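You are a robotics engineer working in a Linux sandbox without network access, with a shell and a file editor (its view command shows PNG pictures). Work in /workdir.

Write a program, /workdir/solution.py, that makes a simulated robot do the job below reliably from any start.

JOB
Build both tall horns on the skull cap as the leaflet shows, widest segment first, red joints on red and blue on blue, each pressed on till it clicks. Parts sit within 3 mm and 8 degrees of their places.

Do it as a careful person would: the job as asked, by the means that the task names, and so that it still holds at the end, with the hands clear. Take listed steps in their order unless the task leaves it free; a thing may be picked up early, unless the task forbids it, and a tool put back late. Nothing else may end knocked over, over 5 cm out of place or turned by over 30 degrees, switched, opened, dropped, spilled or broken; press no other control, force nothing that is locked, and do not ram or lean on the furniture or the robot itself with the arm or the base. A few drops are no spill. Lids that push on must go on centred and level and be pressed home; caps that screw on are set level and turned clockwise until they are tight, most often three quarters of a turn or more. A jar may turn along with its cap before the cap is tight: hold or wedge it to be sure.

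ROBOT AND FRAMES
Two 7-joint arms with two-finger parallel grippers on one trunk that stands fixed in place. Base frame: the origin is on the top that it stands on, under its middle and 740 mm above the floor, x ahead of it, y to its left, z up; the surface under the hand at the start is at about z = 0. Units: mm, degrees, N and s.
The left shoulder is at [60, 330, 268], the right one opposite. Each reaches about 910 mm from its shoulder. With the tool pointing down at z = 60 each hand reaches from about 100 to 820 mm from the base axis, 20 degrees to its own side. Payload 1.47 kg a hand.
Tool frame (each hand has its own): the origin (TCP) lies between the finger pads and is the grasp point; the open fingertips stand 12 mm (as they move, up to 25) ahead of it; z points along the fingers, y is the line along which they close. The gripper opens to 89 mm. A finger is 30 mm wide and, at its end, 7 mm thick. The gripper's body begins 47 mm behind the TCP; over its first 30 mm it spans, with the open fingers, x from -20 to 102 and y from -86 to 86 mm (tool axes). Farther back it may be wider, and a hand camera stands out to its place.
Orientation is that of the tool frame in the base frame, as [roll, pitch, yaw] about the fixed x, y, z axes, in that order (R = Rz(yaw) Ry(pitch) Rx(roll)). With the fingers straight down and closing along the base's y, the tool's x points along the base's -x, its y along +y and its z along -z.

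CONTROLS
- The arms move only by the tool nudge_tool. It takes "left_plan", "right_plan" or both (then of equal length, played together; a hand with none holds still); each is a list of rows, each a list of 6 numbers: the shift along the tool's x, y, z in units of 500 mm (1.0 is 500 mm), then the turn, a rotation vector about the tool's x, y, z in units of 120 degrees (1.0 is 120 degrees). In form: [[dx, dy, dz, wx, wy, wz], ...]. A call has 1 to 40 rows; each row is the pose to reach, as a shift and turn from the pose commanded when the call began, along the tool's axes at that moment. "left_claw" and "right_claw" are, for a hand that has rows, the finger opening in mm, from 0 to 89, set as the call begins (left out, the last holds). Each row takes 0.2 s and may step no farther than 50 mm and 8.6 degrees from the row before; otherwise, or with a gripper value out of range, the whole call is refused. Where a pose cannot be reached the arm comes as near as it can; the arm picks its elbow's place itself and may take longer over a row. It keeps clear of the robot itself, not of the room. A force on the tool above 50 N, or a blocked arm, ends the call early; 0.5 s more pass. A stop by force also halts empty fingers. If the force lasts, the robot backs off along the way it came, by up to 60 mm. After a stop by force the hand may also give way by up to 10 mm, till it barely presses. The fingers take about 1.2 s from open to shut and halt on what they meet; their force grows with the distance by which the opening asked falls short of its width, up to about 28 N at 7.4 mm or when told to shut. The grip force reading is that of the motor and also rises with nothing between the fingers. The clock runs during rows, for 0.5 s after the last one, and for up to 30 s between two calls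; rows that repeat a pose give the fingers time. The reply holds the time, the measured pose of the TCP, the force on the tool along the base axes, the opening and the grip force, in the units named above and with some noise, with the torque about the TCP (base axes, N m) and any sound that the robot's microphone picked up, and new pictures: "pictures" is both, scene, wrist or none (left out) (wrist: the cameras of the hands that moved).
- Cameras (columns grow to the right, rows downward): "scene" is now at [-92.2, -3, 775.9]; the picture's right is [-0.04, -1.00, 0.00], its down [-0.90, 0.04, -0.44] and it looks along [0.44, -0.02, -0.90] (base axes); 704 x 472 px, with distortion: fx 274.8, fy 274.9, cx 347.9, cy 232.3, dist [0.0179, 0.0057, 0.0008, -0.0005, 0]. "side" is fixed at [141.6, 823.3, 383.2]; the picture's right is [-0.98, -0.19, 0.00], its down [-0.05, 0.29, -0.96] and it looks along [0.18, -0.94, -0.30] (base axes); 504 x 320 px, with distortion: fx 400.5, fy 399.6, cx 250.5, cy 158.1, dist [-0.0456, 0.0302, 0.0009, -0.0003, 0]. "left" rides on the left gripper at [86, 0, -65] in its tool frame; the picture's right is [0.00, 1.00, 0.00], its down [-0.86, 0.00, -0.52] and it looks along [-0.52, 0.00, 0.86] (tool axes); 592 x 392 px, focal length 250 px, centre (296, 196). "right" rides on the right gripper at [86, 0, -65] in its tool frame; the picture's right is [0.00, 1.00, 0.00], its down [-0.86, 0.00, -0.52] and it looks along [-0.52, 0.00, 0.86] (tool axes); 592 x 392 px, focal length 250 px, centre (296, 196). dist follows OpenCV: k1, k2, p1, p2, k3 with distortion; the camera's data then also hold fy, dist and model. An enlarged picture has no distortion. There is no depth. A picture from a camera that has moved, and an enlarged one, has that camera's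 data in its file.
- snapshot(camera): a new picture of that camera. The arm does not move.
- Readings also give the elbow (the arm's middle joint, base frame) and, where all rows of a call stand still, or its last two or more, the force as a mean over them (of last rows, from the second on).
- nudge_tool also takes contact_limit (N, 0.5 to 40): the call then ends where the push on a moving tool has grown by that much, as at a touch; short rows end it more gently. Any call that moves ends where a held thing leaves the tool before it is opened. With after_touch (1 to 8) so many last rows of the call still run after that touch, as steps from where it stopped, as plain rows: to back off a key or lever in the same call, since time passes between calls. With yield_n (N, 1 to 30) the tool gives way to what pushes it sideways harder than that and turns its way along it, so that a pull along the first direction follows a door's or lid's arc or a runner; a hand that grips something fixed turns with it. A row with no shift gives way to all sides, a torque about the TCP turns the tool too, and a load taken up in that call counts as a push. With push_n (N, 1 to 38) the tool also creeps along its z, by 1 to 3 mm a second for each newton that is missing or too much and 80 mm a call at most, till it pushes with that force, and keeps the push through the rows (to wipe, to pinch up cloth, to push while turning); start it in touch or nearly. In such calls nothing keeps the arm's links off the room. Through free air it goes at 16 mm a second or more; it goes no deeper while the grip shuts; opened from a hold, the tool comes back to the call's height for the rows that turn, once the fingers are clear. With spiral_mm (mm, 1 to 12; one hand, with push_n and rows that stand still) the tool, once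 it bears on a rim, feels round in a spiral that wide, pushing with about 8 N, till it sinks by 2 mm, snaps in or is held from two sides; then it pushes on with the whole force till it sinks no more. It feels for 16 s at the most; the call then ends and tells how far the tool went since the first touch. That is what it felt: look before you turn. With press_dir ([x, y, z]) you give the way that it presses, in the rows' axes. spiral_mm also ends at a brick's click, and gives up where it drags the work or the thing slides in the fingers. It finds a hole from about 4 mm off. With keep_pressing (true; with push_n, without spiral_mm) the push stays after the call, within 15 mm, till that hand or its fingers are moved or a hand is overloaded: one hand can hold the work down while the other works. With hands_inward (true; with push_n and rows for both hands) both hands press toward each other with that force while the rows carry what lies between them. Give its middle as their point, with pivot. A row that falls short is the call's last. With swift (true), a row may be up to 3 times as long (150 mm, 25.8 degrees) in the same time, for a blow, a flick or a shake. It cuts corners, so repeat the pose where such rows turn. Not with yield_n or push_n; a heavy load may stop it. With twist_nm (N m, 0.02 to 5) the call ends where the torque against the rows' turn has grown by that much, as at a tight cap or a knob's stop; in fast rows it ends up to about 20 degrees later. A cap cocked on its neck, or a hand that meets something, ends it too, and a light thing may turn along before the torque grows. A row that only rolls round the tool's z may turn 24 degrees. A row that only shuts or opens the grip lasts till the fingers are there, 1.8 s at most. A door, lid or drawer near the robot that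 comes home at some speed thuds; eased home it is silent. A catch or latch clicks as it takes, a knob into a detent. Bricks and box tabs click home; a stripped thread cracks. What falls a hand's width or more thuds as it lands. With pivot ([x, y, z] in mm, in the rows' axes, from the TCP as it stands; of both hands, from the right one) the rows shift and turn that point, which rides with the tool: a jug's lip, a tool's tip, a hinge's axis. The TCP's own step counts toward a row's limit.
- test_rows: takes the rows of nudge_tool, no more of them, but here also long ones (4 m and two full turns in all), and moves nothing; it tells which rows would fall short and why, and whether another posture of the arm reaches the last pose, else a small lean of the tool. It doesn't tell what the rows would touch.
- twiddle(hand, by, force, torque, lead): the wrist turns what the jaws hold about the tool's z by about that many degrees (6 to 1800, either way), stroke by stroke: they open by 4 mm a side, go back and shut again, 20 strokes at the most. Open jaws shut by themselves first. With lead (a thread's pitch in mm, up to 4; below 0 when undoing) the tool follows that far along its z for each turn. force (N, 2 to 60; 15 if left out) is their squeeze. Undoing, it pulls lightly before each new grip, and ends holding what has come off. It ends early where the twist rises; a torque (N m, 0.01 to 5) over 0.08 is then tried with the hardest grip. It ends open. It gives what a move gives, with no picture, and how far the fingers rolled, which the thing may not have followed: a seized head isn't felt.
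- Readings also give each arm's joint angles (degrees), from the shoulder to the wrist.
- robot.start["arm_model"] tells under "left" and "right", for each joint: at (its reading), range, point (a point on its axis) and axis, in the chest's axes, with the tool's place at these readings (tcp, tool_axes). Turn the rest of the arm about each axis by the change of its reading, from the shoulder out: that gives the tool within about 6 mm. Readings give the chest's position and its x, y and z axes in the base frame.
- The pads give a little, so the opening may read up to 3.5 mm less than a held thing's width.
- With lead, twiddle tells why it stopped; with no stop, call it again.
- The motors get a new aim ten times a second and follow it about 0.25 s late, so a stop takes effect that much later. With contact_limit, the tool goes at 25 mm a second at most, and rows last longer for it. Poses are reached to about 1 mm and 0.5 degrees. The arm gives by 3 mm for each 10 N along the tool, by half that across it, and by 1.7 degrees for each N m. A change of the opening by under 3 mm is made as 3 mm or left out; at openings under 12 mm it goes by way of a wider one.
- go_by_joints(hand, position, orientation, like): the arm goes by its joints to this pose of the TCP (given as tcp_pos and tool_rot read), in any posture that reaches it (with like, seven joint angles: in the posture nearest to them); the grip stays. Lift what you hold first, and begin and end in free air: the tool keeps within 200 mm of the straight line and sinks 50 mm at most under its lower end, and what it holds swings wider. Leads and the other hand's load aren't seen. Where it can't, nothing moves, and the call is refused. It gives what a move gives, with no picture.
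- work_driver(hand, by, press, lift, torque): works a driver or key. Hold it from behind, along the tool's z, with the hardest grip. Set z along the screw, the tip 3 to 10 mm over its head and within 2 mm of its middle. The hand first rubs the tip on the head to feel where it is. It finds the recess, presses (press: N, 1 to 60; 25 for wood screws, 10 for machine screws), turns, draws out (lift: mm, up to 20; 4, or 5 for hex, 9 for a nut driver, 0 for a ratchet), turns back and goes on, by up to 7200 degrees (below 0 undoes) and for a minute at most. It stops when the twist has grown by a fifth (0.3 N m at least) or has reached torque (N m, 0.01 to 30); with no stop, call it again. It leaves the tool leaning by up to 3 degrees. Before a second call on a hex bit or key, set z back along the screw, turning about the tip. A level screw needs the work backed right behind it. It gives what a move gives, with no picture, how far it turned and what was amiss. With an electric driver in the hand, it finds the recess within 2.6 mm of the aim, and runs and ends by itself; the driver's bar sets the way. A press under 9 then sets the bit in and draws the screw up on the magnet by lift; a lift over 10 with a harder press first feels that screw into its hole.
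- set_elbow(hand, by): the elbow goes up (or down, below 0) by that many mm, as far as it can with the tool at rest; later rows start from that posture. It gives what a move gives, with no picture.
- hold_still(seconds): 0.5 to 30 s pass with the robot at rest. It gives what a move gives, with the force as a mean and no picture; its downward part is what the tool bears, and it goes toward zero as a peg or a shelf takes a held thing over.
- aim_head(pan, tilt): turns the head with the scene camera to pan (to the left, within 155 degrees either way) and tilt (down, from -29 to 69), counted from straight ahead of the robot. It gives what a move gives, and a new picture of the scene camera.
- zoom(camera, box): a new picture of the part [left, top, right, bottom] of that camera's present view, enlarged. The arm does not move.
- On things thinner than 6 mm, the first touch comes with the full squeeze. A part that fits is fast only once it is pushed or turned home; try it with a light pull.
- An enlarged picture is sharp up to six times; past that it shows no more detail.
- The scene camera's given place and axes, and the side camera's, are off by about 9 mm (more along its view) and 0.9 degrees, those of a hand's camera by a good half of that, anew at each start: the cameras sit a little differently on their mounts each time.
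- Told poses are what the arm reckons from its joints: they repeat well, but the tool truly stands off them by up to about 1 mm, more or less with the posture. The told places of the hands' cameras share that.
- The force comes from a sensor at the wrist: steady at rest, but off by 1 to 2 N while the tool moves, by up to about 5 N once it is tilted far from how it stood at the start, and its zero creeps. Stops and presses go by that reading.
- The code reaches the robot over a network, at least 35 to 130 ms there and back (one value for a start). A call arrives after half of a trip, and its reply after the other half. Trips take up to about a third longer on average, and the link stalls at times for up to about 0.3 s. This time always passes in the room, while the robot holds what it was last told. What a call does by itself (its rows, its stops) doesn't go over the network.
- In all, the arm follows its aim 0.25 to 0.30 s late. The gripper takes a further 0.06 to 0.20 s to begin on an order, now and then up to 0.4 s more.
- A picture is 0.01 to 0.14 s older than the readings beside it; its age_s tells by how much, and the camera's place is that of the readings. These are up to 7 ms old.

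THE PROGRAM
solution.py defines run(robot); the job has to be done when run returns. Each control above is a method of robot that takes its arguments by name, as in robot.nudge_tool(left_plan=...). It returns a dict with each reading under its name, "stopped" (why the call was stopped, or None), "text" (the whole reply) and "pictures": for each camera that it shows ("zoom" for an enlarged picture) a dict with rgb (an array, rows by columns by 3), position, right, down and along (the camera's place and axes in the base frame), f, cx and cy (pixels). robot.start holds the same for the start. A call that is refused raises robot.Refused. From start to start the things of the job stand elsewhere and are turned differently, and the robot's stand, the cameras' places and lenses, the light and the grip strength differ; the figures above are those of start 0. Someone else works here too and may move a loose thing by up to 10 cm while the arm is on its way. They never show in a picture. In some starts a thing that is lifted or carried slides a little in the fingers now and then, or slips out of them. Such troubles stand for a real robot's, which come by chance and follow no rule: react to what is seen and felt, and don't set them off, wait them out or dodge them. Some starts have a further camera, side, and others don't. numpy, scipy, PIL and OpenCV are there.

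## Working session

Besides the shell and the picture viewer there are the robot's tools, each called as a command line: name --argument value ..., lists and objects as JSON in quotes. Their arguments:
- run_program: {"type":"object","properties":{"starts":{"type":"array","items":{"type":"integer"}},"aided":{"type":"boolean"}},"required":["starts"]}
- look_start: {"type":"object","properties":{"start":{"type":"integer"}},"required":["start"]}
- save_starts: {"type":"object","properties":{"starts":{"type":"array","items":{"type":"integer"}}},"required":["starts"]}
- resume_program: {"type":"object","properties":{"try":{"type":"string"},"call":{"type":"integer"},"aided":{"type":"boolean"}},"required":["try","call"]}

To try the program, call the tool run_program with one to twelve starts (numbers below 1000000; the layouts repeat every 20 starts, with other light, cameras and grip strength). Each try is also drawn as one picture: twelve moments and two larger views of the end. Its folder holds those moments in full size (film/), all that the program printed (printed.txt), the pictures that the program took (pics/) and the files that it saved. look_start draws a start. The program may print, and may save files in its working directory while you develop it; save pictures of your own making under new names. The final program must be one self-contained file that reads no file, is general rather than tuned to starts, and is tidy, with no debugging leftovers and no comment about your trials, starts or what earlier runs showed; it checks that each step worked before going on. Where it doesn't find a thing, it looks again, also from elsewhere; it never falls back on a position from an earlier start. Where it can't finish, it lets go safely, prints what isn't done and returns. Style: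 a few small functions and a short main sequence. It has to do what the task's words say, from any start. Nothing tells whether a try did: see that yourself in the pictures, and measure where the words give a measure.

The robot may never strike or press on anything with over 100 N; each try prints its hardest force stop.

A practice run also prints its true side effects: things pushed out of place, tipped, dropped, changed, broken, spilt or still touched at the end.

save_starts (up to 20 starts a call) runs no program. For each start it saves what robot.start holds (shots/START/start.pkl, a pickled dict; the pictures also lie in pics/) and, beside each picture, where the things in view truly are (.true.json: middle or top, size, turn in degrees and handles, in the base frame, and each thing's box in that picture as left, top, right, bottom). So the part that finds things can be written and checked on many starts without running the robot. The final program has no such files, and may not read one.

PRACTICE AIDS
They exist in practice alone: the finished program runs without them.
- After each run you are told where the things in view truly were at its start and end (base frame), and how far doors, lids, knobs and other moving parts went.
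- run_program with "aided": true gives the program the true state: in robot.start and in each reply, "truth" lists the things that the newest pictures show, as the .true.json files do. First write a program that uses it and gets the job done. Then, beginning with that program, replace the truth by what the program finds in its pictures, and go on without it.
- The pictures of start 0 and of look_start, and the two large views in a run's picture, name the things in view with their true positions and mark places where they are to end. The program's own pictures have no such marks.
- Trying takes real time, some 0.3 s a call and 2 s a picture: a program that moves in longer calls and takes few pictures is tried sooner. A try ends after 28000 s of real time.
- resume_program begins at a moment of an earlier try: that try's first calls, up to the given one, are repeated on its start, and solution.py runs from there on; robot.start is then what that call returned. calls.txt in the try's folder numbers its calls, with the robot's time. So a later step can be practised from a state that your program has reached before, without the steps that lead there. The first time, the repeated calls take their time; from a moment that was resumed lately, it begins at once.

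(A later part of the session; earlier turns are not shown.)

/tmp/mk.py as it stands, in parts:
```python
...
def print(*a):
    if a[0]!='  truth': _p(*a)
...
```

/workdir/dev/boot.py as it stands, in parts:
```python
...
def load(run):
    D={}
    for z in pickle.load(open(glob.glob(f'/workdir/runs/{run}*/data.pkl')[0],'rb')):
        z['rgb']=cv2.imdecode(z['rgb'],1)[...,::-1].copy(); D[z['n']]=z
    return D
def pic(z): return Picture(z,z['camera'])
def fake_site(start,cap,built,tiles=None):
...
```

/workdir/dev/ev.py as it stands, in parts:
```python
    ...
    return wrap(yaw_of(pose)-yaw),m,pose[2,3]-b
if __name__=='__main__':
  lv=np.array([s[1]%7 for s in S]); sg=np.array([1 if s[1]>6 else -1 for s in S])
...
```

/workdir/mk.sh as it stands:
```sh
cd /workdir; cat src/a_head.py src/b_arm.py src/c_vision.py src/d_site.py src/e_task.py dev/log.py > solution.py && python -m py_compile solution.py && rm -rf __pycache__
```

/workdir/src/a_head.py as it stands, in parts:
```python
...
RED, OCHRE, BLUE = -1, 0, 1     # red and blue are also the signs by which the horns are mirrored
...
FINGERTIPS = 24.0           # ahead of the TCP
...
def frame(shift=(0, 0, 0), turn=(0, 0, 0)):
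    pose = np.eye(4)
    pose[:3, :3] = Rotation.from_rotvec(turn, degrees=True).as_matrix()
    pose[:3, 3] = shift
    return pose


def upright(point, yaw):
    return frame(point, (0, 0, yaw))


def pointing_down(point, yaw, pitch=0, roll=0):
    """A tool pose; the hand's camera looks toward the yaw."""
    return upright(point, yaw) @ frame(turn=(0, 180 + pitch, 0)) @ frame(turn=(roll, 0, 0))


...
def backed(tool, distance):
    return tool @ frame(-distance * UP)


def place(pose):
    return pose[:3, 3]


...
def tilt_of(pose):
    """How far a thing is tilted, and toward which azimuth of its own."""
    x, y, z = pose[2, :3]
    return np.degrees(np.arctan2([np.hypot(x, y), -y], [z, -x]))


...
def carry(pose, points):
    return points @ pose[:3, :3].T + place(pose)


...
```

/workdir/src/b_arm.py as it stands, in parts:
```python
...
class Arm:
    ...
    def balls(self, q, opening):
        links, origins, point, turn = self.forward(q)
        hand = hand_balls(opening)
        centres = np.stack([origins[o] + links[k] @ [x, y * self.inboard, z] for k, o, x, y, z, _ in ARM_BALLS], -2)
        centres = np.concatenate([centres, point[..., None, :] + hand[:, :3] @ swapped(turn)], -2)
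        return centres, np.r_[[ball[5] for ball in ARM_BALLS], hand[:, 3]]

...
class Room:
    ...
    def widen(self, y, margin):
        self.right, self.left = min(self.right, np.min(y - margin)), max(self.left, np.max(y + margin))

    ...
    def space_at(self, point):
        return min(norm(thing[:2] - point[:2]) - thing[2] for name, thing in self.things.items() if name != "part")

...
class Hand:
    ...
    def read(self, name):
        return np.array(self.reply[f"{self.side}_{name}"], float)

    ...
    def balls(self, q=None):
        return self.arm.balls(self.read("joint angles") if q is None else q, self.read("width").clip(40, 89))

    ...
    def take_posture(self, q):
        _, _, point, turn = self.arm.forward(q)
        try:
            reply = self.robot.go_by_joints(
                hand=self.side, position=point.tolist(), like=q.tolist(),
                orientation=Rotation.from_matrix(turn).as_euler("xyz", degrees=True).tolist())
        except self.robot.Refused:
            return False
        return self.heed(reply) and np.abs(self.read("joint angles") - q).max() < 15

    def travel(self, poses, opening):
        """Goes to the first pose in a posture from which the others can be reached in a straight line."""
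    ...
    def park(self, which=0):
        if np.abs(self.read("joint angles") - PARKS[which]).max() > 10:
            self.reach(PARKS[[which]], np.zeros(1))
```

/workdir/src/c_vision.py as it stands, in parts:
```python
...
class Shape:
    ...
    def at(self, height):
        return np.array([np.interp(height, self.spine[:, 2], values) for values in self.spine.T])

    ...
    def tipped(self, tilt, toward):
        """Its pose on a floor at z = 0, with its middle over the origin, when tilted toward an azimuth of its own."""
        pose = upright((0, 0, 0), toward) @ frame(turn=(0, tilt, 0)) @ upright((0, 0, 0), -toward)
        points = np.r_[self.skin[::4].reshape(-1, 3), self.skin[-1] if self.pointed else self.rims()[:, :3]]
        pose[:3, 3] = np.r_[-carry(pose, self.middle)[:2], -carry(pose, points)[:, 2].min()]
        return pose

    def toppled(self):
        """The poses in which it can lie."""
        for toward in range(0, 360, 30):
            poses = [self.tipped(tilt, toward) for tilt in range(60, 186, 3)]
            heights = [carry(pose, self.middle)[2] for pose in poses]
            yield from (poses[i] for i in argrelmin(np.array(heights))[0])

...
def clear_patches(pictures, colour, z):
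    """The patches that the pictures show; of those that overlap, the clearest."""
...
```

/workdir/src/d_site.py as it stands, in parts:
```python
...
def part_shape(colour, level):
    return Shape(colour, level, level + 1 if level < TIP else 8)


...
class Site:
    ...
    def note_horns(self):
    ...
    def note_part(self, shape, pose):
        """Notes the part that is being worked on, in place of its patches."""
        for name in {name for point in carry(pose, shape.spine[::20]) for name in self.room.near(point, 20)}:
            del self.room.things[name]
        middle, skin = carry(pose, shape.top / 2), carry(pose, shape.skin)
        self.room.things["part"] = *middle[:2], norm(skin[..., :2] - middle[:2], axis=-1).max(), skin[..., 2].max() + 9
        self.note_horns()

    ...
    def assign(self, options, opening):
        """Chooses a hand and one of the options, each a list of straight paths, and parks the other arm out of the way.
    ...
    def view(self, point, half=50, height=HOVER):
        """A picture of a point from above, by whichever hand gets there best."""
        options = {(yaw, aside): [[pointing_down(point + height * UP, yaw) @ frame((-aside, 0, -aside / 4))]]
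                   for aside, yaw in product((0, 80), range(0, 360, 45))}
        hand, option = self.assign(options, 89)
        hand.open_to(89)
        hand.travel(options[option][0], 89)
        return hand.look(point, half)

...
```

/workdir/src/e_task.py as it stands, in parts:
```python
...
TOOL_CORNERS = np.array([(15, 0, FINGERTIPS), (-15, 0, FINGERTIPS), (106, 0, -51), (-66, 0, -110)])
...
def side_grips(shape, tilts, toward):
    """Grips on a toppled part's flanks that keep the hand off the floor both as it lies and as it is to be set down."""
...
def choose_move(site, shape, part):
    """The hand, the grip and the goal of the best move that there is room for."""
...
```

```bash
cd /workdir && cat dev/mont.py; cat > dev/x.py <<'E'
exec(open('/workdir/dev/boot.py').read())
D=load('049_start2')
ims=[]
for n in (12,20,28,36):
    p=pic(D[n]); im=D[n]['rgb'].copy()
    for c in (RED,BLUE):
        for q in clear_patches([p],c,55.4):
            print(n,c,q)
    ims.append(im)
print([i.shape for i in ims])
h=min(i.shape[0] for i in ims); w=min(i.shape[1] for i in ims)
cv2.imwrite('/tmp/a.png',np.vstack([np.hstack([i[:h,:w] for i in ims[:2]]),np.hstack([i[:h,:w] for i in ims[2:]])])[...,::-1])
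E
python dev/x.py; sed -n '/^639 /,/^660 /p' runs/049_start6/log.txt | cut -c1-330
```

```text
import numpy as np, cv2
def mont(ims,out,cols=4,w=360,labels=None):
    ims=[cv2.resize(i,(w,int(i.shape[0]*w/i.shape[1])),interpolation=cv2.INTER_AREA) for i in ims]
    h=max(i.shape[0] for i in ims); W=np.zeros((h*((len(ims)+cols-1)//cols),w*cols,3),np.uint8)
    for k,i in enumerate(ims):
        i=i.copy()
        if labels: cv2.putText(i,str(labels[k]),(3,14),0,0.45,(255,255,255),1)
        W[(k//cols)*h:(k//cols)*h+i.shape[0],(k%cols)*w:(k%cols+1)*w]=i
    cv2.imwrite(out,W[...,::-1])
12 -1 Patch(middle=array([256.69,  38.79,  55.4 ]), radius=np.float64(24.88655707955877), sharpness=np.float32(0.25762543), round=np.True_)
12 -1 Patch(middle=array([354.91, 220.08,  55.4 ]), radius=np.float64(22.046912750024163), sharpness=np.float32(0.24223304), round=np.True_)
12 -1 Patch(middle=array([194.43, 162.23,  55.4 ]), radius=np.float64(17.811555952936864), sharpness=np.float32(0.2329998), round=np.True_)
12 -1 Patch(middle=array([352.82, 144.65,  55.4 ]), radius=np.float64(9.73314185085707), sharpness=np.float32(0.30544984), round=np.True_)
20 -1 Patch(middle=array([256.43,  35.67,  55.4 ]), radius=np.float64(24.928333317414715), sharpness=np.float32(0.2408605), round=np.True_)
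20 -1 Patch(middle=array([269.42, 266.74,  55.4 ]), radius=np.float64(19.6052493438939), sharpness=np.float32(0.21736807), round=np.True_)
20 -1 Patch(middle=array([194.85, 158.61,  55.4 ]), radius=np.float64(17.835726640316103), sharpness=np.float32(0.22235852), round=np.True_)
20 -1 Patch(middle=array([200.61, 243.87,  55.4 ]), radius=np.float64(12.804058191873645), sharpness=np.float32(0.27907944), round=np.True_)
28 -1 Patch(middle=array([196.64, 156.26,  55.4 ]), radius=np.float64(17.565258721037182), sharpness=np.float32(0.21851447), round=np.True_)
36 -1 Patch(middle=array([259.37,  40.38,  55.4 ]), radius=np.float64(24.974414979330962), sharpness=np.float32(0.26238883), round=np.True_)
36 -1 Patch(middle=array([271.8 , 273.85,  55.4 ]), radius=np.float64(20.136031003576864), sharpness=np.float32(0.21525179), round=np.True_)
36 -1 Patch(middle=array([196.62, 164.08,  55.4 ]), radius=np.float64(17.779996308646183), sharpness=np.float32(0.23152857), round=np.True_)
36 -1 Patch(middle=array([202.34, 250.45,  55.4 ]), radius=np.float64(12.647934631557561), sharpness=np.float32(0.28705913), round=np.True_)
36 -1 Patch(middle=array([355.61, 146.83,  55.4 ]), radius=np.float64(9.601483575740069), sharpness=np.float32(0.31444252), round=np.True_)
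36 1 Patch(middle=array([259.77, -53.61,  55.4 ]), radius=np.float64(10.443422348691456), sharpness=np.float32(0.021477519), round=np.True_)
[(392, 592, 3), (392, 592, 3), (392, 592, 3), (392, 592, 3)]
639 nudge_tool {'left_plan': [0.0, 0.0, 0.0, 0.0, 0.0, 0.0, 5], 'left_claw': 0.0} -> 879.6 [197.5, -182.8, 36.7] [-179.9, 0.0, -32.5] F [0.2, -0.9, 0.7] M [0.1, 0.0, 0.02] w 20.7 q [80, 28, -6, 114, 4, 39, 40] []
640 nudge_tool {'left_plan': [0.0, -0.1, -80.0, 0.0, 0.0, 0.0, 6]} -> 881.4 [197.1, -181.9, 116.1] [-179.8, 0.0, -32.5] F [0.3, -0.6, -0.8] M [0.11, 0.03, 0.02] w 20.7 q [80, 19, -6, 112, 2, 49, 41] []
641 zoom {'camera': 'left', 'box': [133, 189, 456, 392]}
   #   in hand [ 0.  -1.1  0. ] [ 0.  -0.   0.1] 0.64 | true [200.0, -181.0, 115.0] yaw err -0.8 tilt 1 z [88.0, 142.0]
   #   in hand [ 0.  -1.2  0. ] [ 0.2 -0.4 -0. ] 0.66 | true [200.0, -181.0, 115.0] yaw err -0.9 tilt 1 z [88.0, 142.0]
642 go_by_joints {'hand': 'left', 'position': [216.1, -188.5, 403.7], 'like': [68.5, -7.4, 2.8, 106.0, 6.1, 55.4, 42.3], 'orientation': [157.7, -14.9, -23.9]} -> 884.5 [216.3, -188.7, 403.0] [157.9, -14.9, -23.8] F [0.2, -0.8, -0.8] M [0.09, 0.03, 0.0] w 20.7 q [67, -7, 4, 106, 6, 56, 42] []
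643 go_by_joints {'hand': 'left', 'position': [288.2, -108.6, 324.5], 'like': [81.6, 2.9, -19.6, 97.9, 1.0, 79.1, 33.0], 'orientation': [179.9, -0.2, -28.8]} -> 886.5 [287.6, -109.2, 324.8] [179.9, -0.2, -28.6] F [-0.5, -0.6, -0.8] M [0.11, -0.08, 0.02] w 20.7 q [62, 3, 0, 98, 0, 79, 34] []
644 go_by_joints {'hand': 'left', 'position': [288.2, -108.6, 324.5], 'like': [81.6, 2.9, -19.6, 97.9, 1.0, 79.1, 33.0], 'orientation': [179.9, -0.2, -28.8]} -> 887.7 [287.5, -109.2, 324.4] [179.9, -0.2, -28.7] F [-0.4, -0.6, -0.7] M [0.1, -0.06, 0.01] w 20.7 q [62, 3, 0, 98, 0, 79, 34] []
645 go_by_joints {'hand': 'left', 'position': [288.2, -108.6, 324.5], 'like': [81.6, 2.9, -19.6, 97.9, 1.0, 79.1, 33.0], 'orientation': [179.9, -0.2, -28.8]} -> 888.9 [287.5, -109.2, 324.4] [179.9, -0.2, -28.7] F [-0.4, -0.5, -0.7] M [0.09, -0.08, 0.01] w 20.7 q [62, 3, 0, 98, 0, 79, 34] []
646 go_by_joints {'hand': 'left', 'position': [288.2, -108.6, 324.5], 'like': [81.6, 2.9, -19.6, 97.9, 1.0, 79.1, 33.0], 'orientation': [179.9, -0.2, -28.8]} -> 890.0 [287.5, -109.3, 324.5] [179.9, -0.2, -28.7] F [-0.2, -0.6, -0.7] M [0.11, -0.05, 0.01] w 20.7 q [62, 3, 0, 98, 0, 79, 34] []
647 go_by_joints {'hand': 'left', 'position': [288.2, -108.6, 324.5], 'like': [81.6, 2.9, -19.6, 97.9, 1.0, 79.1, 33.0], 'orientation': [179.9, -0.2, -28.8]} -> 891.2 [287.5, -109.3, 324.4] [179.9, -0.2, -28.7] F [-0.4, -0.6, -0.8] M [0.1, -0.06, 0.01] w 20.7 q [62, 3, 0, 98, 0, 79, 34] []
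   # TROUBLE the left arm finds no clear way 
648 nudge_tool {'left_plan': [0.1, 0.1, -40.0, 0.0, 0.0, 0.0, 4]} -> 892.6 [287.8, -109.0, 364.9] [179.9, -0.2, -28.7] F [0.0, -0.7, -0.8] M [0.13, -0.01, 0.0] w 20.7 q [62, 4, 1, 90, 0, 86, 34] []
649 go_by_joints {'hand': 'left', 'position': [208.9, -154.7, 443.3], 'like': [75.8, -10.8, -9.9, 102.5, 19.6, 66.7, 40.9], 'orientation': [150.2, -0.9, -20.2]} -> 894.4 [208.8, -155.1, 443.2] [149.9, -0.9, -20.4] F [0.0, -0.7, -0.8] M [0.08, 0.01, -0.01] w 20.7 q [75, -11, -9, 103, 20, 67, 40] []
650 go_by_joints {'hand': 'left', 'position': [198.0, -182.3, 116.2], 'like': [94.0, 20.1, -20.6, 111.9, 9.2, 49.5, 36.0], 'orientation': [179.9, -0.1, -32.6]} -> 895.8 [197.2, -182.3, 116.4] [179.9, 0.2, -32.4] F [-0.1, -0.7, -0.5] M [0.12, -0.04, 0.02] w 20.7 q [92, 20, -18, 112, 8, 50, 37] []
651 nudge_tool {'left_plan': [0.7, -0.4, 0.2, 0.0, 0.3, 0.2, 4]} -> 897.2 [198.5, -182.6, 116.3] [-179.8, -0.2, -32.9] F [-0.1, -0.7, -0.7] M [0.13, -0.03, 0.01] w 20.7 q [92, 20, -18, 112, 8, 50, 37] []
652 zoom {'camera': 'left', 'box': [135, 191, 457, 392]}
   #   in hand [-0.  -0.1  0. ] [-0.  -0.   0.2] 0.63 | true [202.0, -182.0, 116.0] yaw err -0.1 tilt 0 z [89.0, 143.0]
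   #   in hand [ 0.  -0.2 -0.1] [ 0.4 -0.5  0.1] 0.64 | true [202.0, -182.0, 116.0] yaw err -0.1 tilt 0 z [89.0, 143.0]
653 nudge_tool {'left_plan': [-0.7, 0.3, 60.2, -0.2, -0.1, -0.2, 5]} -> 899.0 [198.2, -182.4, 55.5] [179.9, -0.4, -32.9] F [0.2, -0.5, -0.7] M [0.1, 0.02, 0.02] w 20.7 q [90, 26, -16, 114, 10, 41, 35] []
654 nudge_tool {'contact_limit': 3, 'left_plan': [-0.3, 0.0, 29.4, 0.1, -0.3, -0.2, 16]} -> 902.1 [197.4, -183.1, 36.4] [179.7, -0.2, -32.6] F [-0.3, -0.5, -0.1] M [0.11, -0.06, 0.01] w 20.7 q [89, 28, -15, 114, 11, 38, 35] ["stopped in row 12 (left hand): the force on the tool changed by as much as was asked; the commanded pose
   # set down [ 0.9 -0.7  0.2] 
655 nudge_tool {'left_plan': [0.0, 0.0, 0.0, 0.0, 0.0, 0.0, 5], 'left_claw': 36.53702714150624} -> 904.1 [197.4, -182.3, 36.5] [179.7, -0.2, -32.6] F [0.0, -0.7, -0.4] M [0.12, -0.01, 0.02] w 36.7 q [89, 28, -15, 115, 11, 38, 35] []
656 nudge_tool {'left_plan': [-0.0, -0.0, -80.0, 0.0, -0.0, -0.0, 7]} -> 906.2 [198.0, -182.1, 116.4] [179.7, -0.2, -32.6] F [0.2, -0.8, -0.7] M [0.14, 0.02, 0.02] w 36.7 q [90, 19, -16, 112, 7, 49, 37] []
657 go_by_joints {'hand': 'left', 'position': [191.4, -125.1, 354.7], 'like': [44.5, -8.3, 23.4, 106.7, 12.4, 73.7, 49.9], 'orientation': [168.8, 2.3, -15.5]} -> 908.7 [191.4, -125.0, 355.1] [168.7, 2.3, -15.3] F [-0.1, -0.8, -0.7] M [0.11, 0.0, 0.0] w 36.7 q [44, -8, 24, 107, 13, 74, 50] []
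658 go_by_joints {'hand': 'left', 'position': [358.8, 330.0, 437.0], 'like': [0.0, -30.0, 0.0, 110.0, 0.0, 100.0, -90.0], 'orientation': [180.0, 0.0, -90.0]} -> 912.2 [358.8, 330.3, 437.2] [-179.9, -0.1, -90.0] F [0.0, -0.7, -0.9] M [0.13, -0.02, 0.02] w 36.7 q [-1, -30, 1, 110, 0, 100, -90] []
659 zoom {'camera': 'scene', 'box': [150, 164, 367, 300]}
660 zoom {'camera': 'scene', 'box': [327, 164, 544, 300]}
```

View /tmp/a.png

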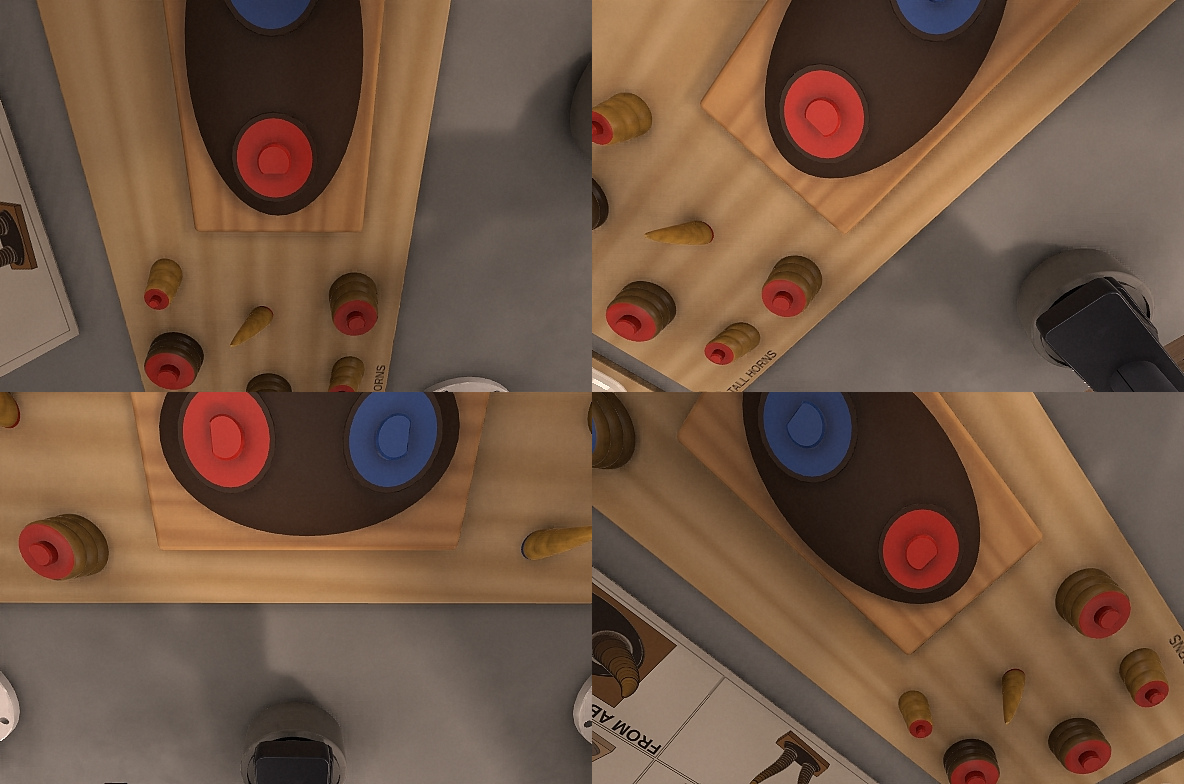

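```bash
cd /workdir && python - <<'E'
s=open('src/d_site.py').read()
old=s[s.index("        options = {(yaw, aside)"):s.index("        hand, option = self.assign(options, 89)")]
new='''        options = {(yaw, pitch): [[backed(pointing_down(point, yaw, pitch), height)]]
                   for pitch, yaw in product((0, 15, -20), range(0, 360, 45))}
'''
open('src/d_site.py','w').write(s.replace(old,new))
s=open('src/b_arm.py').read()
s=s.replace('''np.abs(self.read("joint angles") - q).max() < 15

    def travel''','''np.abs(self.balls()[0] - self.balls(q)[0]).max() < 35

    def travel''')
open('src/b_arm.py','w').write(s)
E
sh mk.sh; cat > dev/m2.py <<'E'
exec(open('/workdir/dev/boot.py').read())
def note(*a,truth=None): pass
D=load('049_start6')
cap=upright((260.5,-10,55.4),0)
KIT={RED:[(365,230),(274,281),(194,164),(363,320),(195,254),(361,144),(283,183)],BLUE:[(275,-300),(361,-161),(361,-339),(278,-210),(366,-255),(194,-274),(200,-181)]}
def site_for(level,colour):
    built={RED:level+(colour==BLUE),BLUE:level}
    s=fake_site(6,cap,built); s.room.far=418; s.room.widen(np.array([-339,320]),128); s.room.things={}
    for c in KIT:
        for l,p in enumerate(KIT[c]):
            if l>built[c] or l==built[c] and c!=colour: s.room.things[p]=(*p,part_shape(c,l).face+8 if l<6 else 22,45 if l<6 else 63)
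    s.note_horns(); s.park(); return s
if __name__=='__main__':
  rng=np.random.default_rng(int(sys.argv[1]))
  for i in range(int(sys.argv[2])):
    level=int(rng.integers(0,7)); colour=int(rng.choice([RED,BLUE])); sh=part_shape(colour,level)
    s=site_for(level,colour)
    T=list(sh.toppled()); down=np.degrees(np.arctan2(sh.top[1],sh.top[0]))
    side=[p for p in T if tilt_of(p)[0]<130]
    pick_=rng.random()
    rest=max(side,key=lambda p:tilt_of(p)[0]) if pick_<.5 else min(side,key=lambda p:tilt_of(p)[0]) if pick_<.85 or level>2 else T[[tilt_of(p)[0]>140 for p in T].index(True)]
    while True:
        pt=np.array([rng.uniform(150,400),-colour*rng.uniform(140,350),9.4])
        if s.room.space_at(pt)>sh.radii[0]+5: break
    part=upright(pt,rng.uniform(0,360))@rest
    line=f'L{level} c{colour} at {pt[:2].round()} tilt {tilt_of(part)[0]:.0f} head {np.degrees(np.arctan2(part[1,2],part[0,2])):.0f}:'
    for step in range(4):
        s.note_part(sh,part); t=time.time()
        try: hand,grip,goal=choose_move(s,sh,part)
        except NoRoom: line+=f' NOROOM {time.time()-t:.0f}s'; break
        sl=lambda p:tilt_of(p@inv(grip)@frame(turn=(180,0,0)))[0]
        line+=f' [{hand.side} slants {sl(part):.0f}/{sl(goal):.0f} -> tilt {tilt_of(goal)[0]:.0f} at {place(goal)[:2].round()} {time.time()-t:.0f}s]'
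        if tilt_of(goal)[0]<45: break
        part=goal
    print(line,flush=True)
E
(timeout 550 python dev/m2.py 1 20 > /tmp/m1.txt 2>&1 &) ; timeout 550 python dev/m2.py 2 20; cat /tmp/m1.txt
```

```text
L5 c-1 at [354. 159.] tilt 120 head -24: [left slants 1/1 -> tilt 120 at [353. 263.] 1s] [left slants 23/69 -> tilt 28 at [258. 300.] 1s]
L5 c1 at [ 314. -258.] tilt 120 head -96: [right slants 29/63 -> tilt 28 at [ 312. -270.] 1s]
L5 c-1 at [256. 273.] tilt 69 head -42: [left slants 18/51 -> tilt 0 at [266. 302.] 3s]
L6 c1 at [ 197. -213.] tilt 120 head 64: [left slants 1/1 -> tilt 120 at [ 319. -205.] 0s] [right slants 1/1 -> tilt 120 at [ 302. -235.] 1s] [right slants 1/1 -> tilt 120 at [ 302. -235.] 1s] [right slants 1/1 -> tilt 120 at [ 293. -220.] 1s]
L4 c1 at [ 230. -334.] tilt 66 head -160: [left slants 0/0 -> tilt 66 at [ 323. -213.] 0s] [right slants 3/63 -> tilt 0 at [ 314. -214.] 2s]
L3 c1 at [ 252. -248.] tilt 123 head 64: [right slants 41/51 -> tilt 31 at [ 310. -318.] 3s]
L3 c1 at [ 323. -211.] tilt 123 head 38: [right slants 38/54 -> tilt 31 at [ 261. -319.] 3s]
L0 c-1 at [359. 221.] tilt 99 head 111: [left slants 29/51 -> tilt 19 at [352. 197.] 3s]
L5 c1 at [ 252. -181.] tilt 69 head 92: NOROOM 0s
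L3 c-1 at [178. 144.] tilt 66 head -90: [left slants 6/60 -> tilt 0 at [314. 295.] 2s]
L2 c-1 at [272. 270.] tilt 126 head -29: [left slants 44/51 -> tilt 31 at [351. 247.] 2s]
L3 c1 at [ 294. -270.] tilt 66 head -148: [left slants 18/48 -> tilt 0 at [ 264. -315.] 1s]
L3 c1 at [ 382. -305.] tilt 123 head -145: [right slants 17/75 -> tilt 31 at [ 260. -318.] 0s]
L0 c-1 at [164. 346.] tilt 99 head -79: [left slants 56/24 -> tilt 19 at [352. 247.] 2s]
L1 c-1 at [291. 302.] tilt 120 head -157: [left slants 1/1 -> tilt 120 at [357. 240.] 1s] [left slants 1/1 -> tilt 120 at [344. 260.] 2s] [left slants 38/51 -> tilt 31 at [259. 295.] 6s]
L5 c-1 at [317. 330.] tilt 120 head 72: [left slants 1/1 -> tilt 120 at [353. 263.] 1s] [left slants 23/69 -> tilt 28 at [258. 300.] 2s]
L1 c1 at [ 262. -309.] tilt 120 head 117: [right slants 47/42 -> tilt 31 at [ 354. -176.] 2s]
L5 c1 at [ 252. -345.] tilt 69 head -112: [left slants 0/69 -> tilt 0 at [ 313. -265.] 0s]
L0 c1 at [ 266. -312.] tilt 99 head -168: [left slants 0/0 -> tilt 99 at [ 253. -331.] 1s] [right slants 20/60 -> tilt 19 at [ 263. -317.] 8s]
L0 c1 at [ 297. -272.] tilt 153 head -111: [right slants 8/45 -> tilt 100 at [ 267. -309.] 4s] [left slants 0/0 -> tilt 100 at [ 250. -327.] 1s] [right slants 35/45 -> tilt 20 at [ 260. -265.] 5s]
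L3 c1 at [ 186. -339.] tilt 66 head 142: NOROOM 0s
L6 c-1 at [252. 255.] tilt 75 head -50: [left slants 12/63 -> tilt 0 at [314. 166.] 5s]
L6 c1 at [ 232. -306.] tilt 75 head 169: [left slants 0/0 -> tilt 75 at [ 319. -205.] 0s] [right slants 9/66 -> tilt 0 at [ 314. -226.] 3s]
L0 c-1 at [331. 254.] tilt 99 head -140: [left slants 47/33 -> tilt 19 at [352. 197.] 1s]
L5 c-1 at [306. 303.] tilt 69 head -169: [right slants 12/57 -> tilt 0 at [313. 295.] 1s]
L5 c1 at [ 282. -236.] tilt 120 head -128: [left slants 23/69 -> tilt 28 at [ 312. -220.] 0s]
L3 c1 at [ 298. -195.] tilt 66 head -28: [right slants 18/48 -> tilt 0 at [ 266. -318.] 4s]
L4 c1 at [ 338. -171.] tilt 66 head -35: [right slants 27/39 -> tilt 0 at [ 308. -264.] 4s]
L0 c1 at [ 311. -291.] tilt 90 head -59: [right slants 15/65 -> tilt 10 at [ 309. -267.] 2s]
L6 c-1 at [310. 309.] tilt 120 head 107: [left slants 1/1 -> tilt 120 at [302. 215.] 1s] [left slants 1/1 -> tilt 120 at [302. 215.] 1s] [left slants 1/1 -> tilt 120 at [295. 209.] 1s] [left slants 1/1 -> tilt 120 at [295. 191.] 1s]
L6 c-1 at [374. 229.] tilt 120 head -28: [left slants 1/1 -> tilt 120 at [319. 235.] 0s] [left slants 1/1 -> tilt 120 at [293. 250.] 1s] [left slants 1/1 -> tilt 120 at [302. 235.] 1s] [left slants 1/1 -> tilt 120 at [310. 268.] 1s]
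L6 c-1 at [380. 314.] tilt 75 head -101: [left slants 15/60 -> tilt 0 at [314. 244.] 4s]
L0 c1 at [ 245. -292.] tilt 99 head 25: [right slants 23/57 -> tilt 19 at [ 263. -267.] 6s]
L1 c-1 at [308. 310.] tilt 150 head 123: [left slants 2/48 -> tilt 100 at [310. 238.] 2s] [left slants 29/51 -> tilt 20 at [315. 255.] 3s]
L6 c1 at [ 399. -191.] tilt 120 head -28: [right slants 1/1 -> tilt 120 at [ 295. -279.] 0s] [right slants 1/1 -> tilt 120 at [ 295. -279.] 1s] [right slants 1/1 -> tilt 120 at [ 295. -261.] 1s] [right slants 1/1 -> tilt 120 at [ 295. -261.] 1s]
L2 c-1 at [255. 280.] tilt 126 head -46: [left slants 44/51 -> tilt 31 at [263. 301.] 3s]
L1 c1 at [ 332. -217.] tilt 84 head 161: [right slants 14/66 -> tilt 4 at [ 350. -177.] 2s]
L4 c-1 at [201. 200.] tilt 123 head -97: [left slants 30/63 -> tilt 30 at [310. 299.] 2s]
L5 c-1 at [393. 303.] tilt 69 head -105: [left slants 18/51 -> tilt 0 at [265. 297.] 3s]
L4 c1 at [ 379. -285.] tilt 66 head -150: [right slants 3/63 -> tilt 0 at [ 314. -214.] 2s]
```

```bash
cd /workdir && cat > dev/x.py <<'E'
__name__='x'
exec(open('/workdir/dev/m2.py').read())
for level in (6,5,3,1):
  sh=part_shape(RED,level)
  side=[p for p in sh.toppled() if tilt_of(p)[0]<130]
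  for rest in (max(side,key=lambda p:tilt_of(p)[0]),min(side,key=lambda p:tilt_of(p)[0])):
    tilt,toward=tilt_of(rest)
    rocking=np.degrees(np.arctan2(sh.radii[0] - sh.middle @ upright((0, 0, 0), toward)[:3, 0],sh.middle[2]))
    print(level,round(tilt),round(toward),'rock',round(rocking),'h',carry(rest,sh.at(sh.top[2]/2))[2].round(1))
    for goal in (0,10,20,30,40):
        g=side_grips(sh,(tilt,goal),toward)
        print('    goal',goal,[(k,carry(v,sh.at(sh.top[2]/2)).round().astype(int)[[0,2]].tolist()) for k,v in g.items()][:12])
E
python dev/x.py | cut -c1-330
```

```text
6 120 120 rock 45 h 6.4
    goal 0 []
    goal 10 []
    goal 20 []
    goal 30 []
    goal 40 [((103, 180), [10, 21]), ((106, 180), [10, 21]), ((109, 180), [10, 21]), ((112, 180), [5, 21]), ((115, 180), [0, 21]), ((118, 180), [-10, 21])]
6 75 -60 rock 12 h 7.5
    goal 0 [((39, 0), [-10, 21]), ((39, 180), [10, 21]), ((42, 0), [-10, 21]), ((42, 180), [10, 21]), ((45, 180), [10, 21]), ((48, 180), [10, 21]), ((51, 180), [10, 21]), ((54, 180), [10, 21]), ((57, 180), [10, 21]), ((60, 180), [10, 21]), ((63, 180), [5, 21]), ((66, 180), [0, 21])]
    goal 10 [((37, 0), [-10, 21]), ((37, 180), [10, 21]), ((40, 0), [-10, 21]), ((40, 180), [10, 21]), ((43, 0), [-10, 21]), ((43, 180), [10, 21]), ((46, 0), [-10, 21]), ((46, 180), [10, 21]), ((49, 0), [-10, 21]), ((49, 180), [10, 21]), ((52, 0), [-10, 21]), ((52, 180), [10, 21])]
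    goal 20 [((38, 0), [-10, 21]), ((38, 180), [10, 21]), ((41, 0), [-10, 21]), ((41, 180), [10, 21]), ((44, 0), [-10, 21]), ((44, 180), [10, 21]), ((47, 0), [-10, 21]), ((47, 180), [10, 21]), ((50, 0), [-10, 21]), ((50, 180), [10, 21]), ((53, 0), [-10, 21]), ((53, 180), [10, 21])]
    goal 30 [((39, 0), [-10, 21]), ((39, 180), [10, 21]), ((42, 0), [-10, 21]), ((42, 180), [10, 21]), ((45, 0), [-10, 21]), ((45, 180), [10, 21]), ((48, 0), [-10, 21]), ((48, 180), [10, 21]), ((51, 0), [-10, 21]), ((51, 180), [10, 21]), ((54, 0), [-10, 21]), ((54, 180), [10, 21])]
    goal 40 [((40, 0), [-10, 21]), ((40, 180), [10, 21]), ((43, 0), [-10, 21]), ((43, 180), [10, 21]), ((46, 0), [-10, 21]), ((46, 180), [10, 21]), ((49, 0), [-10, 21]), ((49, 180), [10, 21]), ((52, 0), [-10, 21]), ((52, 180), [10, 21]), ((55, 0), [-10, 21]), ((55, 180), [10, 21])]
5 120 120 rock 56 h 11.3
    goal 0 []
    goal 10 []
    goal 20 [((50, 0), [-10, 21]), ((53, 0), [-10, 21]), ((56, 0), [-10, 21])]
    goal 30 [((51, 0), [-10, 15]), ((54, 0), [-10, 15]), ((57, 0), [-10, 18]), ((60, 0), [-10, 18]), ((63, 0), [-10, 18]), ((66, 0), [-10, 21]), ((69, 0), [-10, 21]), ((81, 180), [5, 21]), ((84, 180), [5, 21]), ((87, 180), [5, 21]), ((90, 180), [5, 21]), ((93, 180), [5, 21])]
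    goal 40 [((52, 0), [-10, 15]), ((55, 0), [-10, 15]), ((58, 0), [-10, 15]), ((61, 0), [-10, 15]), ((64, 0), [-10, 15]), ((67, 0), [-10, 18]), ((70, 0), [-10, 18]), ((73, 0), [-10, 18]), ((76, 0), [-10, 18]), ((79, 0), [-10, 18]), ((79, 180), [10, 21]), ((82, 180), [5, 21])]
5 69 -30 rock 31 h 12.1
    goal 0 [((0, 0), [-10, 15]), ((3, 0), [-10, 15]), ((6, 0), [-10, 18]), ((9, 0), [-10, 18]), ((12, 0), [-10, 18]), ((15, 0), [-5, 21]), ((18, 0), [-5, 21]), ((21, 0), [-5, 21]), ((24, 0), [-5, 21]), ((48, 180), [-5, 21]), ((51, 180), [-5, 21]), ((54, 180), [-5, 21])]
    goal 10 [((10, 0), [-10, 15]), ((13, 0), [-10, 15]), ((16, 0), [-10, 15]), ((19, 0), [-10, 18]), ((22, 0), [-10, 18]), ((25, 0), [-10, 18]), ((28, 0), [-5, 21]), ((28, 180), [10, 21]), ((31, 0), [-5, 21]), ((31, 180), [5, 21]), ((34, 0), [-5, 21]), ((34, 180), [5, 21])]
    goal 20 [((20, 0), [-10, 15]), ((23, 0), [-10, 15]), ((26, 0), [-10, 15]), ((29, 0), [-10, 18]), ((29, 180), [10, 18]), ((32, 0), [-10, 18]), ((32, 180), [10, 18]), ((35, 0), [-10, 18]), ((35, 180), [10, 18]), ((38, 0), [-5, 21]), ((38, 180), [5, 21]), ((41, 0), [-5, 18])]
    goal 30 [((30, 0), [-10, 18]), ((30, 180), [10, 18]), ((33, 0), [-10, 18]), ((33, 180), [10, 18]), ((36, 0), [-10, 18]), ((36, 180), [10, 18]), ((39, 0), [-10, 18]), ((39, 180), [10, 18]), ((42, 0), [-5, 18]), ((42, 180), [5, 18]), ((45, 0), [-5, 18]), ((45, 180), [5, 18])]
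    goal 40 [((40, 0), [-5, 18]), ((40, 180), [5, 18]), ((43, 0), [-5, 18]), ((43, 180), [5, 18]), ((46, 0), [-5, 18]), ((46, 180), [5, 18]), ((49, 0), [-5, 18]), ((49, 180), [5, 18]), ((52, 0), [-5, 18]), ((52, 180), [5, 18]), ((55, 0), [0, 18]), ((55, 180), [0, 18])]
3 123 150 rock 62 h 15.7
    goal 0 []
    goal 10 []
    goal 20 [((53, 0), [-5, 18]), ((56, 0), [-5, 15]), ((59, 0), [-5, 18]), ((83, 180), [0, 21]), ((86, 180), [0, 21]), ((89, 180), [0, 18]), ((92, 180), [-5, 21])]
    goal 30 [((51, 0), [-10, 18]), ((54, 0), [-5, 15]), ((57, 0), [-5, 15]), ((60, 0), [-5, 15]), ((63, 0), [-5, 15]), ((66, 0), [-5, 15]), ((69, 0), [-5, 15]), ((72, 0), [0, 21]), ((81, 180), [10, 21]), ((84, 180), [5, 15]), ((87, 180), [5, 15]), ((90, 180), [5, 15])]
    goal 40 [((52, 0), [-10, 15]), ((55, 0), [-5, 15]), ((58, 0), [-5, 15]), ((61, 0), [-5, 15]), ((64, 0), [-5, 15]), ((67, 0), [-5, 15]), ((70, 0), [-5, 15]), ((73, 0), [-5, 15]), ((76, 0), [-5, 15]), ((79, 0), [-5, 15]), ((82, 0), [-5, 18]), ((82, 180), [10, 15])]
3 66 -30 rock 44 h 17.3
    goal 0 [((0, 0), [-5, 15]), ((3, 0), [-5, 15]), ((6, 0), [-5, 15]), ((9, 0), [-5, 18]), ((12, 0), [-5, 18]), ((15, 0), [-5, 18]), ((18, 0), [0, 18]), ((21, 0), [0, 18]), ((24, 0), [0, 21]), ((24, 180), [5, 21]), ((27, 0), [0, 21]), ((27, 180), [0, 21])]
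    goal 10 [((10, 0), [-5, 15]), ((13, 0), [-5, 15]), ((16, 0), [-5, 15]), ((19, 0), [-5, 15]), ((22, 0), [-5, 15]), ((22, 180), [10, 21]), ((25, 0), [0, 18]), ((25, 180), [5, 18]), ((28, 0), [0, 18]), ((28, 180), [0, 18]), ((31, 0), [0, 18]), ((31, 180), [0, 18])]
    goal 20 [((20, 0), [-5, 15]), ((23, 0), [-5, 15]), ((23, 180), [10, 18]), ((26, 0), [-5, 15]), ((26, 180), [5, 15]), ((29, 0), [-5, 15]), ((29, 180), [5, 15]), ((32, 0), [-5, 15]), ((32, 180), [5, 15]), ((35, 0), [-5, 15]), ((35, 180), [5, 15]), ((38, 0), [0, 15])]
    goal 30 [((30, 0), [-5, 15]), ((30, 180), [5, 15]), ((33, 0), [-5, 15]), ((33, 180), [5, 15]), ((36, 0), [0, 15]), ((36, 180), [0, 15]), ((39, 0), [0, 15]), ((39, 180), [0, 15]), ((42, 0), [0, 15]), ((42, 180), [0, 15]), ((45, 0), [0, 15]), ((45, 180), [0, 15])]
    goal 40 [((40, 0), [0, 15]), ((40, 180), [0, 15]), ((43, 0), [0, 15]), ((43, 180), [0, 15]), ((46, 0), [0, 15]), ((46, 180), [0, 15]), ((49, 0), [0, 15]), ((49, 180), [0, 15]), ((52, 0), [0, 15]), ((52, 180), [0, 15]), ((55, 0), [0, 15]), ((55, 180), [0, 15])]
1 120 180 rock 63 h 22.6
    goal 0 []
    goal 10 [((49, 0), [0, 21]), ((52, 0), [5, 21]), ((79, 180), [0, 21]), ((82, 180), [-10, 18])]
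    goal 20 [((47, 0), [-10, 18]), ((50, 0), [0, 15]), ((53, 0), [0, 15]), ((56, 0), [0, 15]), ((59, 0), [0, 15]), ((62, 0), [5, 18]), ((77, 180), [0, 21]), ((80, 180), [0, 15]), ((83, 180), [0, 15]), ((86, 180), [0, 15]), ((89, 180), [0, 15]), ((92, 180), [-10, 15])]
    goal 30 [((45, 0), [-10, 21]), ((48, 0), [-5, 15]), ((51, 0), [0, 15]), ((54, 0), [0, 15]), ((57, 0), [0, 15]), ((60, 0), [0, 15]), ((63, 0), [0, 15]), ((66, 0), [0, 15]), ((69, 0), [0, 15]), ((72, 0), [0, 15]), ((75, 0), [5, 21]), ((75, 180), [10, 18])]
    goal 40 [((46, 0), [-10, 15]), ((49, 0), [-5, 15]), ((52, 0), [0, 15]), ((55, 0), [0, 15]), ((58, 0), [0, 15]), ((61, 0), [0, 15]), ((64, 0), [0, 15]), ((67, 0), [0, 15]), ((70, 0), [0, 15]), ((73, 0), [0, 15]), ((76, 0), [0, 15]), ((76, 180), [10, 15])]
1 84 0 rock 58 h 23.5
    goal 0 [((9, 0), [-10, 18]), ((12, 0), [-5, 18]), ((15, 0), [0, 18]), ((18, 0), [0, 18]), ((21, 0), [0, 18]), ((24, 0), [5, 18]), ((27, 0), [5, 18]), ((30, 0), [5, 18]), ((33, 0), [5, 18]), ((36, 0), [5, 18]), ((39, 0), [5, 18]), ((42, 0), [10, 21])]
    goal 10 [((10, 0), [-10, 15]), ((13, 0), [-5, 15]), ((16, 0), [0, 15]), ((19, 0), [0, 15]), ((22, 0), [0, 15]), ((25, 0), [0, 15]), ((28, 0), [0, 15]), ((31, 0), [0, 15]), ((34, 0), [0, 15]), ((37, 0), [0, 15]), ((37, 180), [10, 21]), ((40, 0), [5, 15])]
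    goal 20 [((20, 0), [0, 15]), ((23, 0), [0, 15]), ((26, 0), [0, 15]), ((29, 0), [0, 15]), ((32, 0), [0, 15]), ((35, 0), [0, 15]), ((38, 0), [0, 15]), ((38, 180), [10, 18]), ((41, 0), [0, 15]), ((41, 180), [5, 15]), ((44, 0), [0, 15]), ((44, 180), [0, 15])]
    goal 30 [((30, 0), [0, 15]), ((33, 0), [0, 15]), ((36, 0), [0, 15]), ((39, 0), [0, 15]), ((39, 180), [10, 15]), ((42, 0), [0, 15]), ((42, 180), [5, 15]), ((45, 0), [0, 15]), ((45, 180), [0, 15]), ((48, 0), [0, 15]), ((48, 180), [0, 15]), ((51, 0), [0, 15])]
    goal 40 [((40, 0), [0, 15]), ((40, 180), [10, 15]), ((43, 0), [0, 15]), ((43, 180), [0, 15]), ((46, 0), [0, 15]), ((46, 180), [0, 15]), ((49, 0), [0, 15]), ((49, 180), [0, 15]), ((52, 0), [0, 15]), ((52, 180), [0, 15]), ((55, 0), [0, 15]), ((55, 180), [0, 15])]
```

```bash
cd /workdir && grep -h -B3 -A3 "EVENT" runs/040_*/notes.txt | cut -c1-260 | head -70
```

```text
[615] pick left between the fingers [ 279.1  184.8    9.3] 56.07 0.53 0.59 | true [284.0, 182.0, 36.0] yaw err 1.1 tilt 0 z [9.0, 63.0]
[618]   in hand [ 0.1  0.2 -0. ] [ 0.  0.  0.] 0.62 | true [284.0, 182.0, 116.0] yaw err 0.1 tilt 0 z [89.0, 143.0]
[618]   in hand [ 0.1  0.3 -0. ] [ 0.5  0.2  0.4] 0.63 | true [284.0, 182.0, 116.0] yaw err 0.5 tilt 0 z [89.0, 143.0]
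[620] EVENT ['heard: thud', 'stopped (left hand): the held thing left the tool; the commanded pose is now the measured one']
[622] TROUBLE it slipped out of the fingers 
[629] joint [-0.9  0.9  0. ] [-0.  0.  0.] 0.62 
[634] joint [ 1.  -3.3 -0. ] [ 0. -0. -0.] 0.71 
--
[242] pick left high [ 245.8  109.9    9.5] 110.46 0.57 0.58 | true [245.0, 114.0, 27.0] yaw err 1.5 tilt 0 z [9.0, 45.0]
[244] pick left close [ 245.8  110.1    9.3] 110.16 0.55 0.63 | true [245.0, 114.0, 27.0] yaw err 1.2 tilt 0 z [9.0, 45.0]
[247] pick left between the fingers [ 245.7  110.2    9.2] 109.72 0.56 0.67 | true [245.0, 114.0, 27.0] yaw err 0.7 tilt 0 z [9.0, 45.0]
[249] EVENT ['stopped in row 6 (left hand): the held thing left the tool; the commanded pose is now the measured one']
[250]   in hand [-1.   0.3 -0.1] [-0. -0. -0.] 0.12 | true [223.0, 121.0, 27.0] yaw err -4.3 tilt 0 z [9.0, 45.0]
[250]   in hand [-0.6 -0.6 -7.5] [10.5  0.4 -1.3] 0.23 | true [223.0, 121.0, 27.0] yaw err -5.6 tilt 0 z [9.0, 45.0]
[252] TROUBLE it slipped out of the fingers 
```

```bash
cd /workdir && cat > dev/x.py <<'E'
__name__='x'
exec(open('/workdir/dev/m2.py').read())
def side_grips(shape, tilts, toward,H):
    grips, rests = {}, [shape.tipped(tilt, toward) for tilt in tilts]
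    for tilt, turn in product(range(int(min(tilts)), int(max(tilts)) + 1, 3), (0, 180)):
        part = shape.tipped(tilt, toward)
        tool = pointing_down(carry(part, shape.at(H)), toward + turn)
        for depth, aside in product((9, 6, 4.5,3), (0, 5, -5, 10, -10)):
            grip = inv(tool @ frame((aside, 0, depth - FINGERTIPS))) @ part
            if all(carry(rest @ inv(grip), TOOL_CORNERS)[:, 2].min() > 1.5 for rest in rests):
                grips.setdefault((tilt, turn), (depth,aside))
    return grips
sh=part_shape(RED,6)
side=[p for p in sh.toppled() if tilt_of(p)[0]<130]
for rest in (max(side,key=lambda p:tilt_of(p)[0]),min(side,key=lambda p:tilt_of(p)[0])):
    tilt,toward=tilt_of(rest)
    for H in (12,16,20,24):
      print(round(tilt),'H',H,'h',carry(rest,sh.at(H))[2].round(1))
      for goal in ((22,28,34) if tilt>100 else (0,)):
        g=side_grips(sh,(tilt,goal),toward,H)
        print('    goal',goal,' '.join(f'{k[0]}/{k[1]}:{v[0]},{v[1]}' for k,v in g.items()))
E
python dev/x.py | cut -c1-330
```

```text
120 H 12 h 8.9
    goal 22 52/0:3,10
    goal 28 52/0:6,10 55/0:4.5,10 58/0:3,10 61/0:3,10
    goal 34 52/0:6,10 55/0:6,10 58/0:6,10 61/0:4.5,10 64/0:4.5,10 67/0:3,10 103/180:3,0
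120 H 16 h 8.2
    goal 22 52/0:4.5,10 55/0:4.5,10 58/0:4.5,10 61/0:4.5,10
    goal 28 52/0:4.5,10 55/0:4.5,10 58/0:4.5,10 61/0:4.5,10 64/0:4.5,10 67/0:4.5,10 97/180:3,-5
    goal 34 52/0:4.5,10 55/0:4.5,10 58/0:4.5,10 61/0:4.5,10 64/0:4.5,10 67/0:4.5,10 70/0:3,10 73/0:3,10 82/180:3,-10 97/180:3,-5 100/180:3,-5 103/180:3,-5
120 H 20 h 7.6
    goal 22 52/0:3,10 55/0:3,10 58/0:3,10 61/0:3,10 82/180:3,-10 85/180:3,-10
    goal 28 52/0:3,10 55/0:3,10 58/0:3,10 61/0:3,10 64/0:3,10 67/0:3,10 70/0:3,10 82/180:3,-10 85/180:3,-10 88/180:3,-10 91/180:3,-10 94/180:3,-10 97/180:3,-10
    goal 34 52/0:3,10 55/0:3,10 58/0:3,10 61/0:3,10 64/0:3,10 67/0:3,10 70/0:3,10 73/0:3,10 76/0:3,10 82/180:3,-10 85/180:3,-10 88/180:3,-10 91/180:3,-10 94/180:3,-10 97/180:3,-10 100/180:4.5,-10 103/180:4.5,-10
120 H 24 h 6.9
    goal 22 85/180:3,-10 88/180:3,-10 91/180:3,-10
    goal 28 85/180:3,-10 88/180:3,-10 91/180:3,-10 94/180:3,-10 97/180:3,-10
    goal 34 85/180:3,-10 88/180:3,-10 91/180:3,-10 94/180:3,-10 97/180:3,-10 100/180:3,-10 103/180:3,-10 106/180:3,-5
75 H 12 h 9.2
    goal 0 6/0:6,10 9/0:6,10 12/0:4.5,10 15/0:3,10 63/180:3,5 66/180:3,5 69/180:4.5,10
75 H 16 h 8.7
    goal 0 6/0:6,10 9/0:6,10 12/0:6,10 15/0:4.5,10 18/0:4.5,10 21/0:4.5,10 24/0:4.5,10 27/0:3,10 60/180:3,0 63/180:3,5 66/180:3,5 69/180:4.5,5 72/180:4.5,10
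75 H 20 h 8.2
    goal 0 6/0:4.5,10 9/0:4.5,10 12/0:4.5,10 15/0:4.5,10 18/0:4.5,10 21/0:4.5,10 24/0:4.5,10 27/0:4.5,10 30/0:4.5,10 33/0:4.5,10 36/0:4.5,10 36/180:4.5,-10 39/0:3,10 39/180:3,-10 54/180:3,-5 57/180:3,-5 63/180:3,0 66/180:3,0 69/180:4.5,0 72/180:4.5,5
75 H 24 h 7.8
    goal 0 6/0:4.5,10 9/0:3,10 12/0:3,10 15/0:3,10 18/0:3,10 21/0:3,10 24/0:3,10 27/0:3,10 30/0:3,10 33/0:3,10 36/0:3,10 36/180:3,-10 39/0:3,10 39/180:3,-10 42/180:3,-10 45/180:3,-10 48/180:4.5,-10 51/180:4.5,-10 54/180:3,-10 57/180:3,-5 60/180:3,-5 63/180:3,0 66/180:4.5,-5 69/180:4.5,0 72/180:4.5,5 75/180:6,10
```

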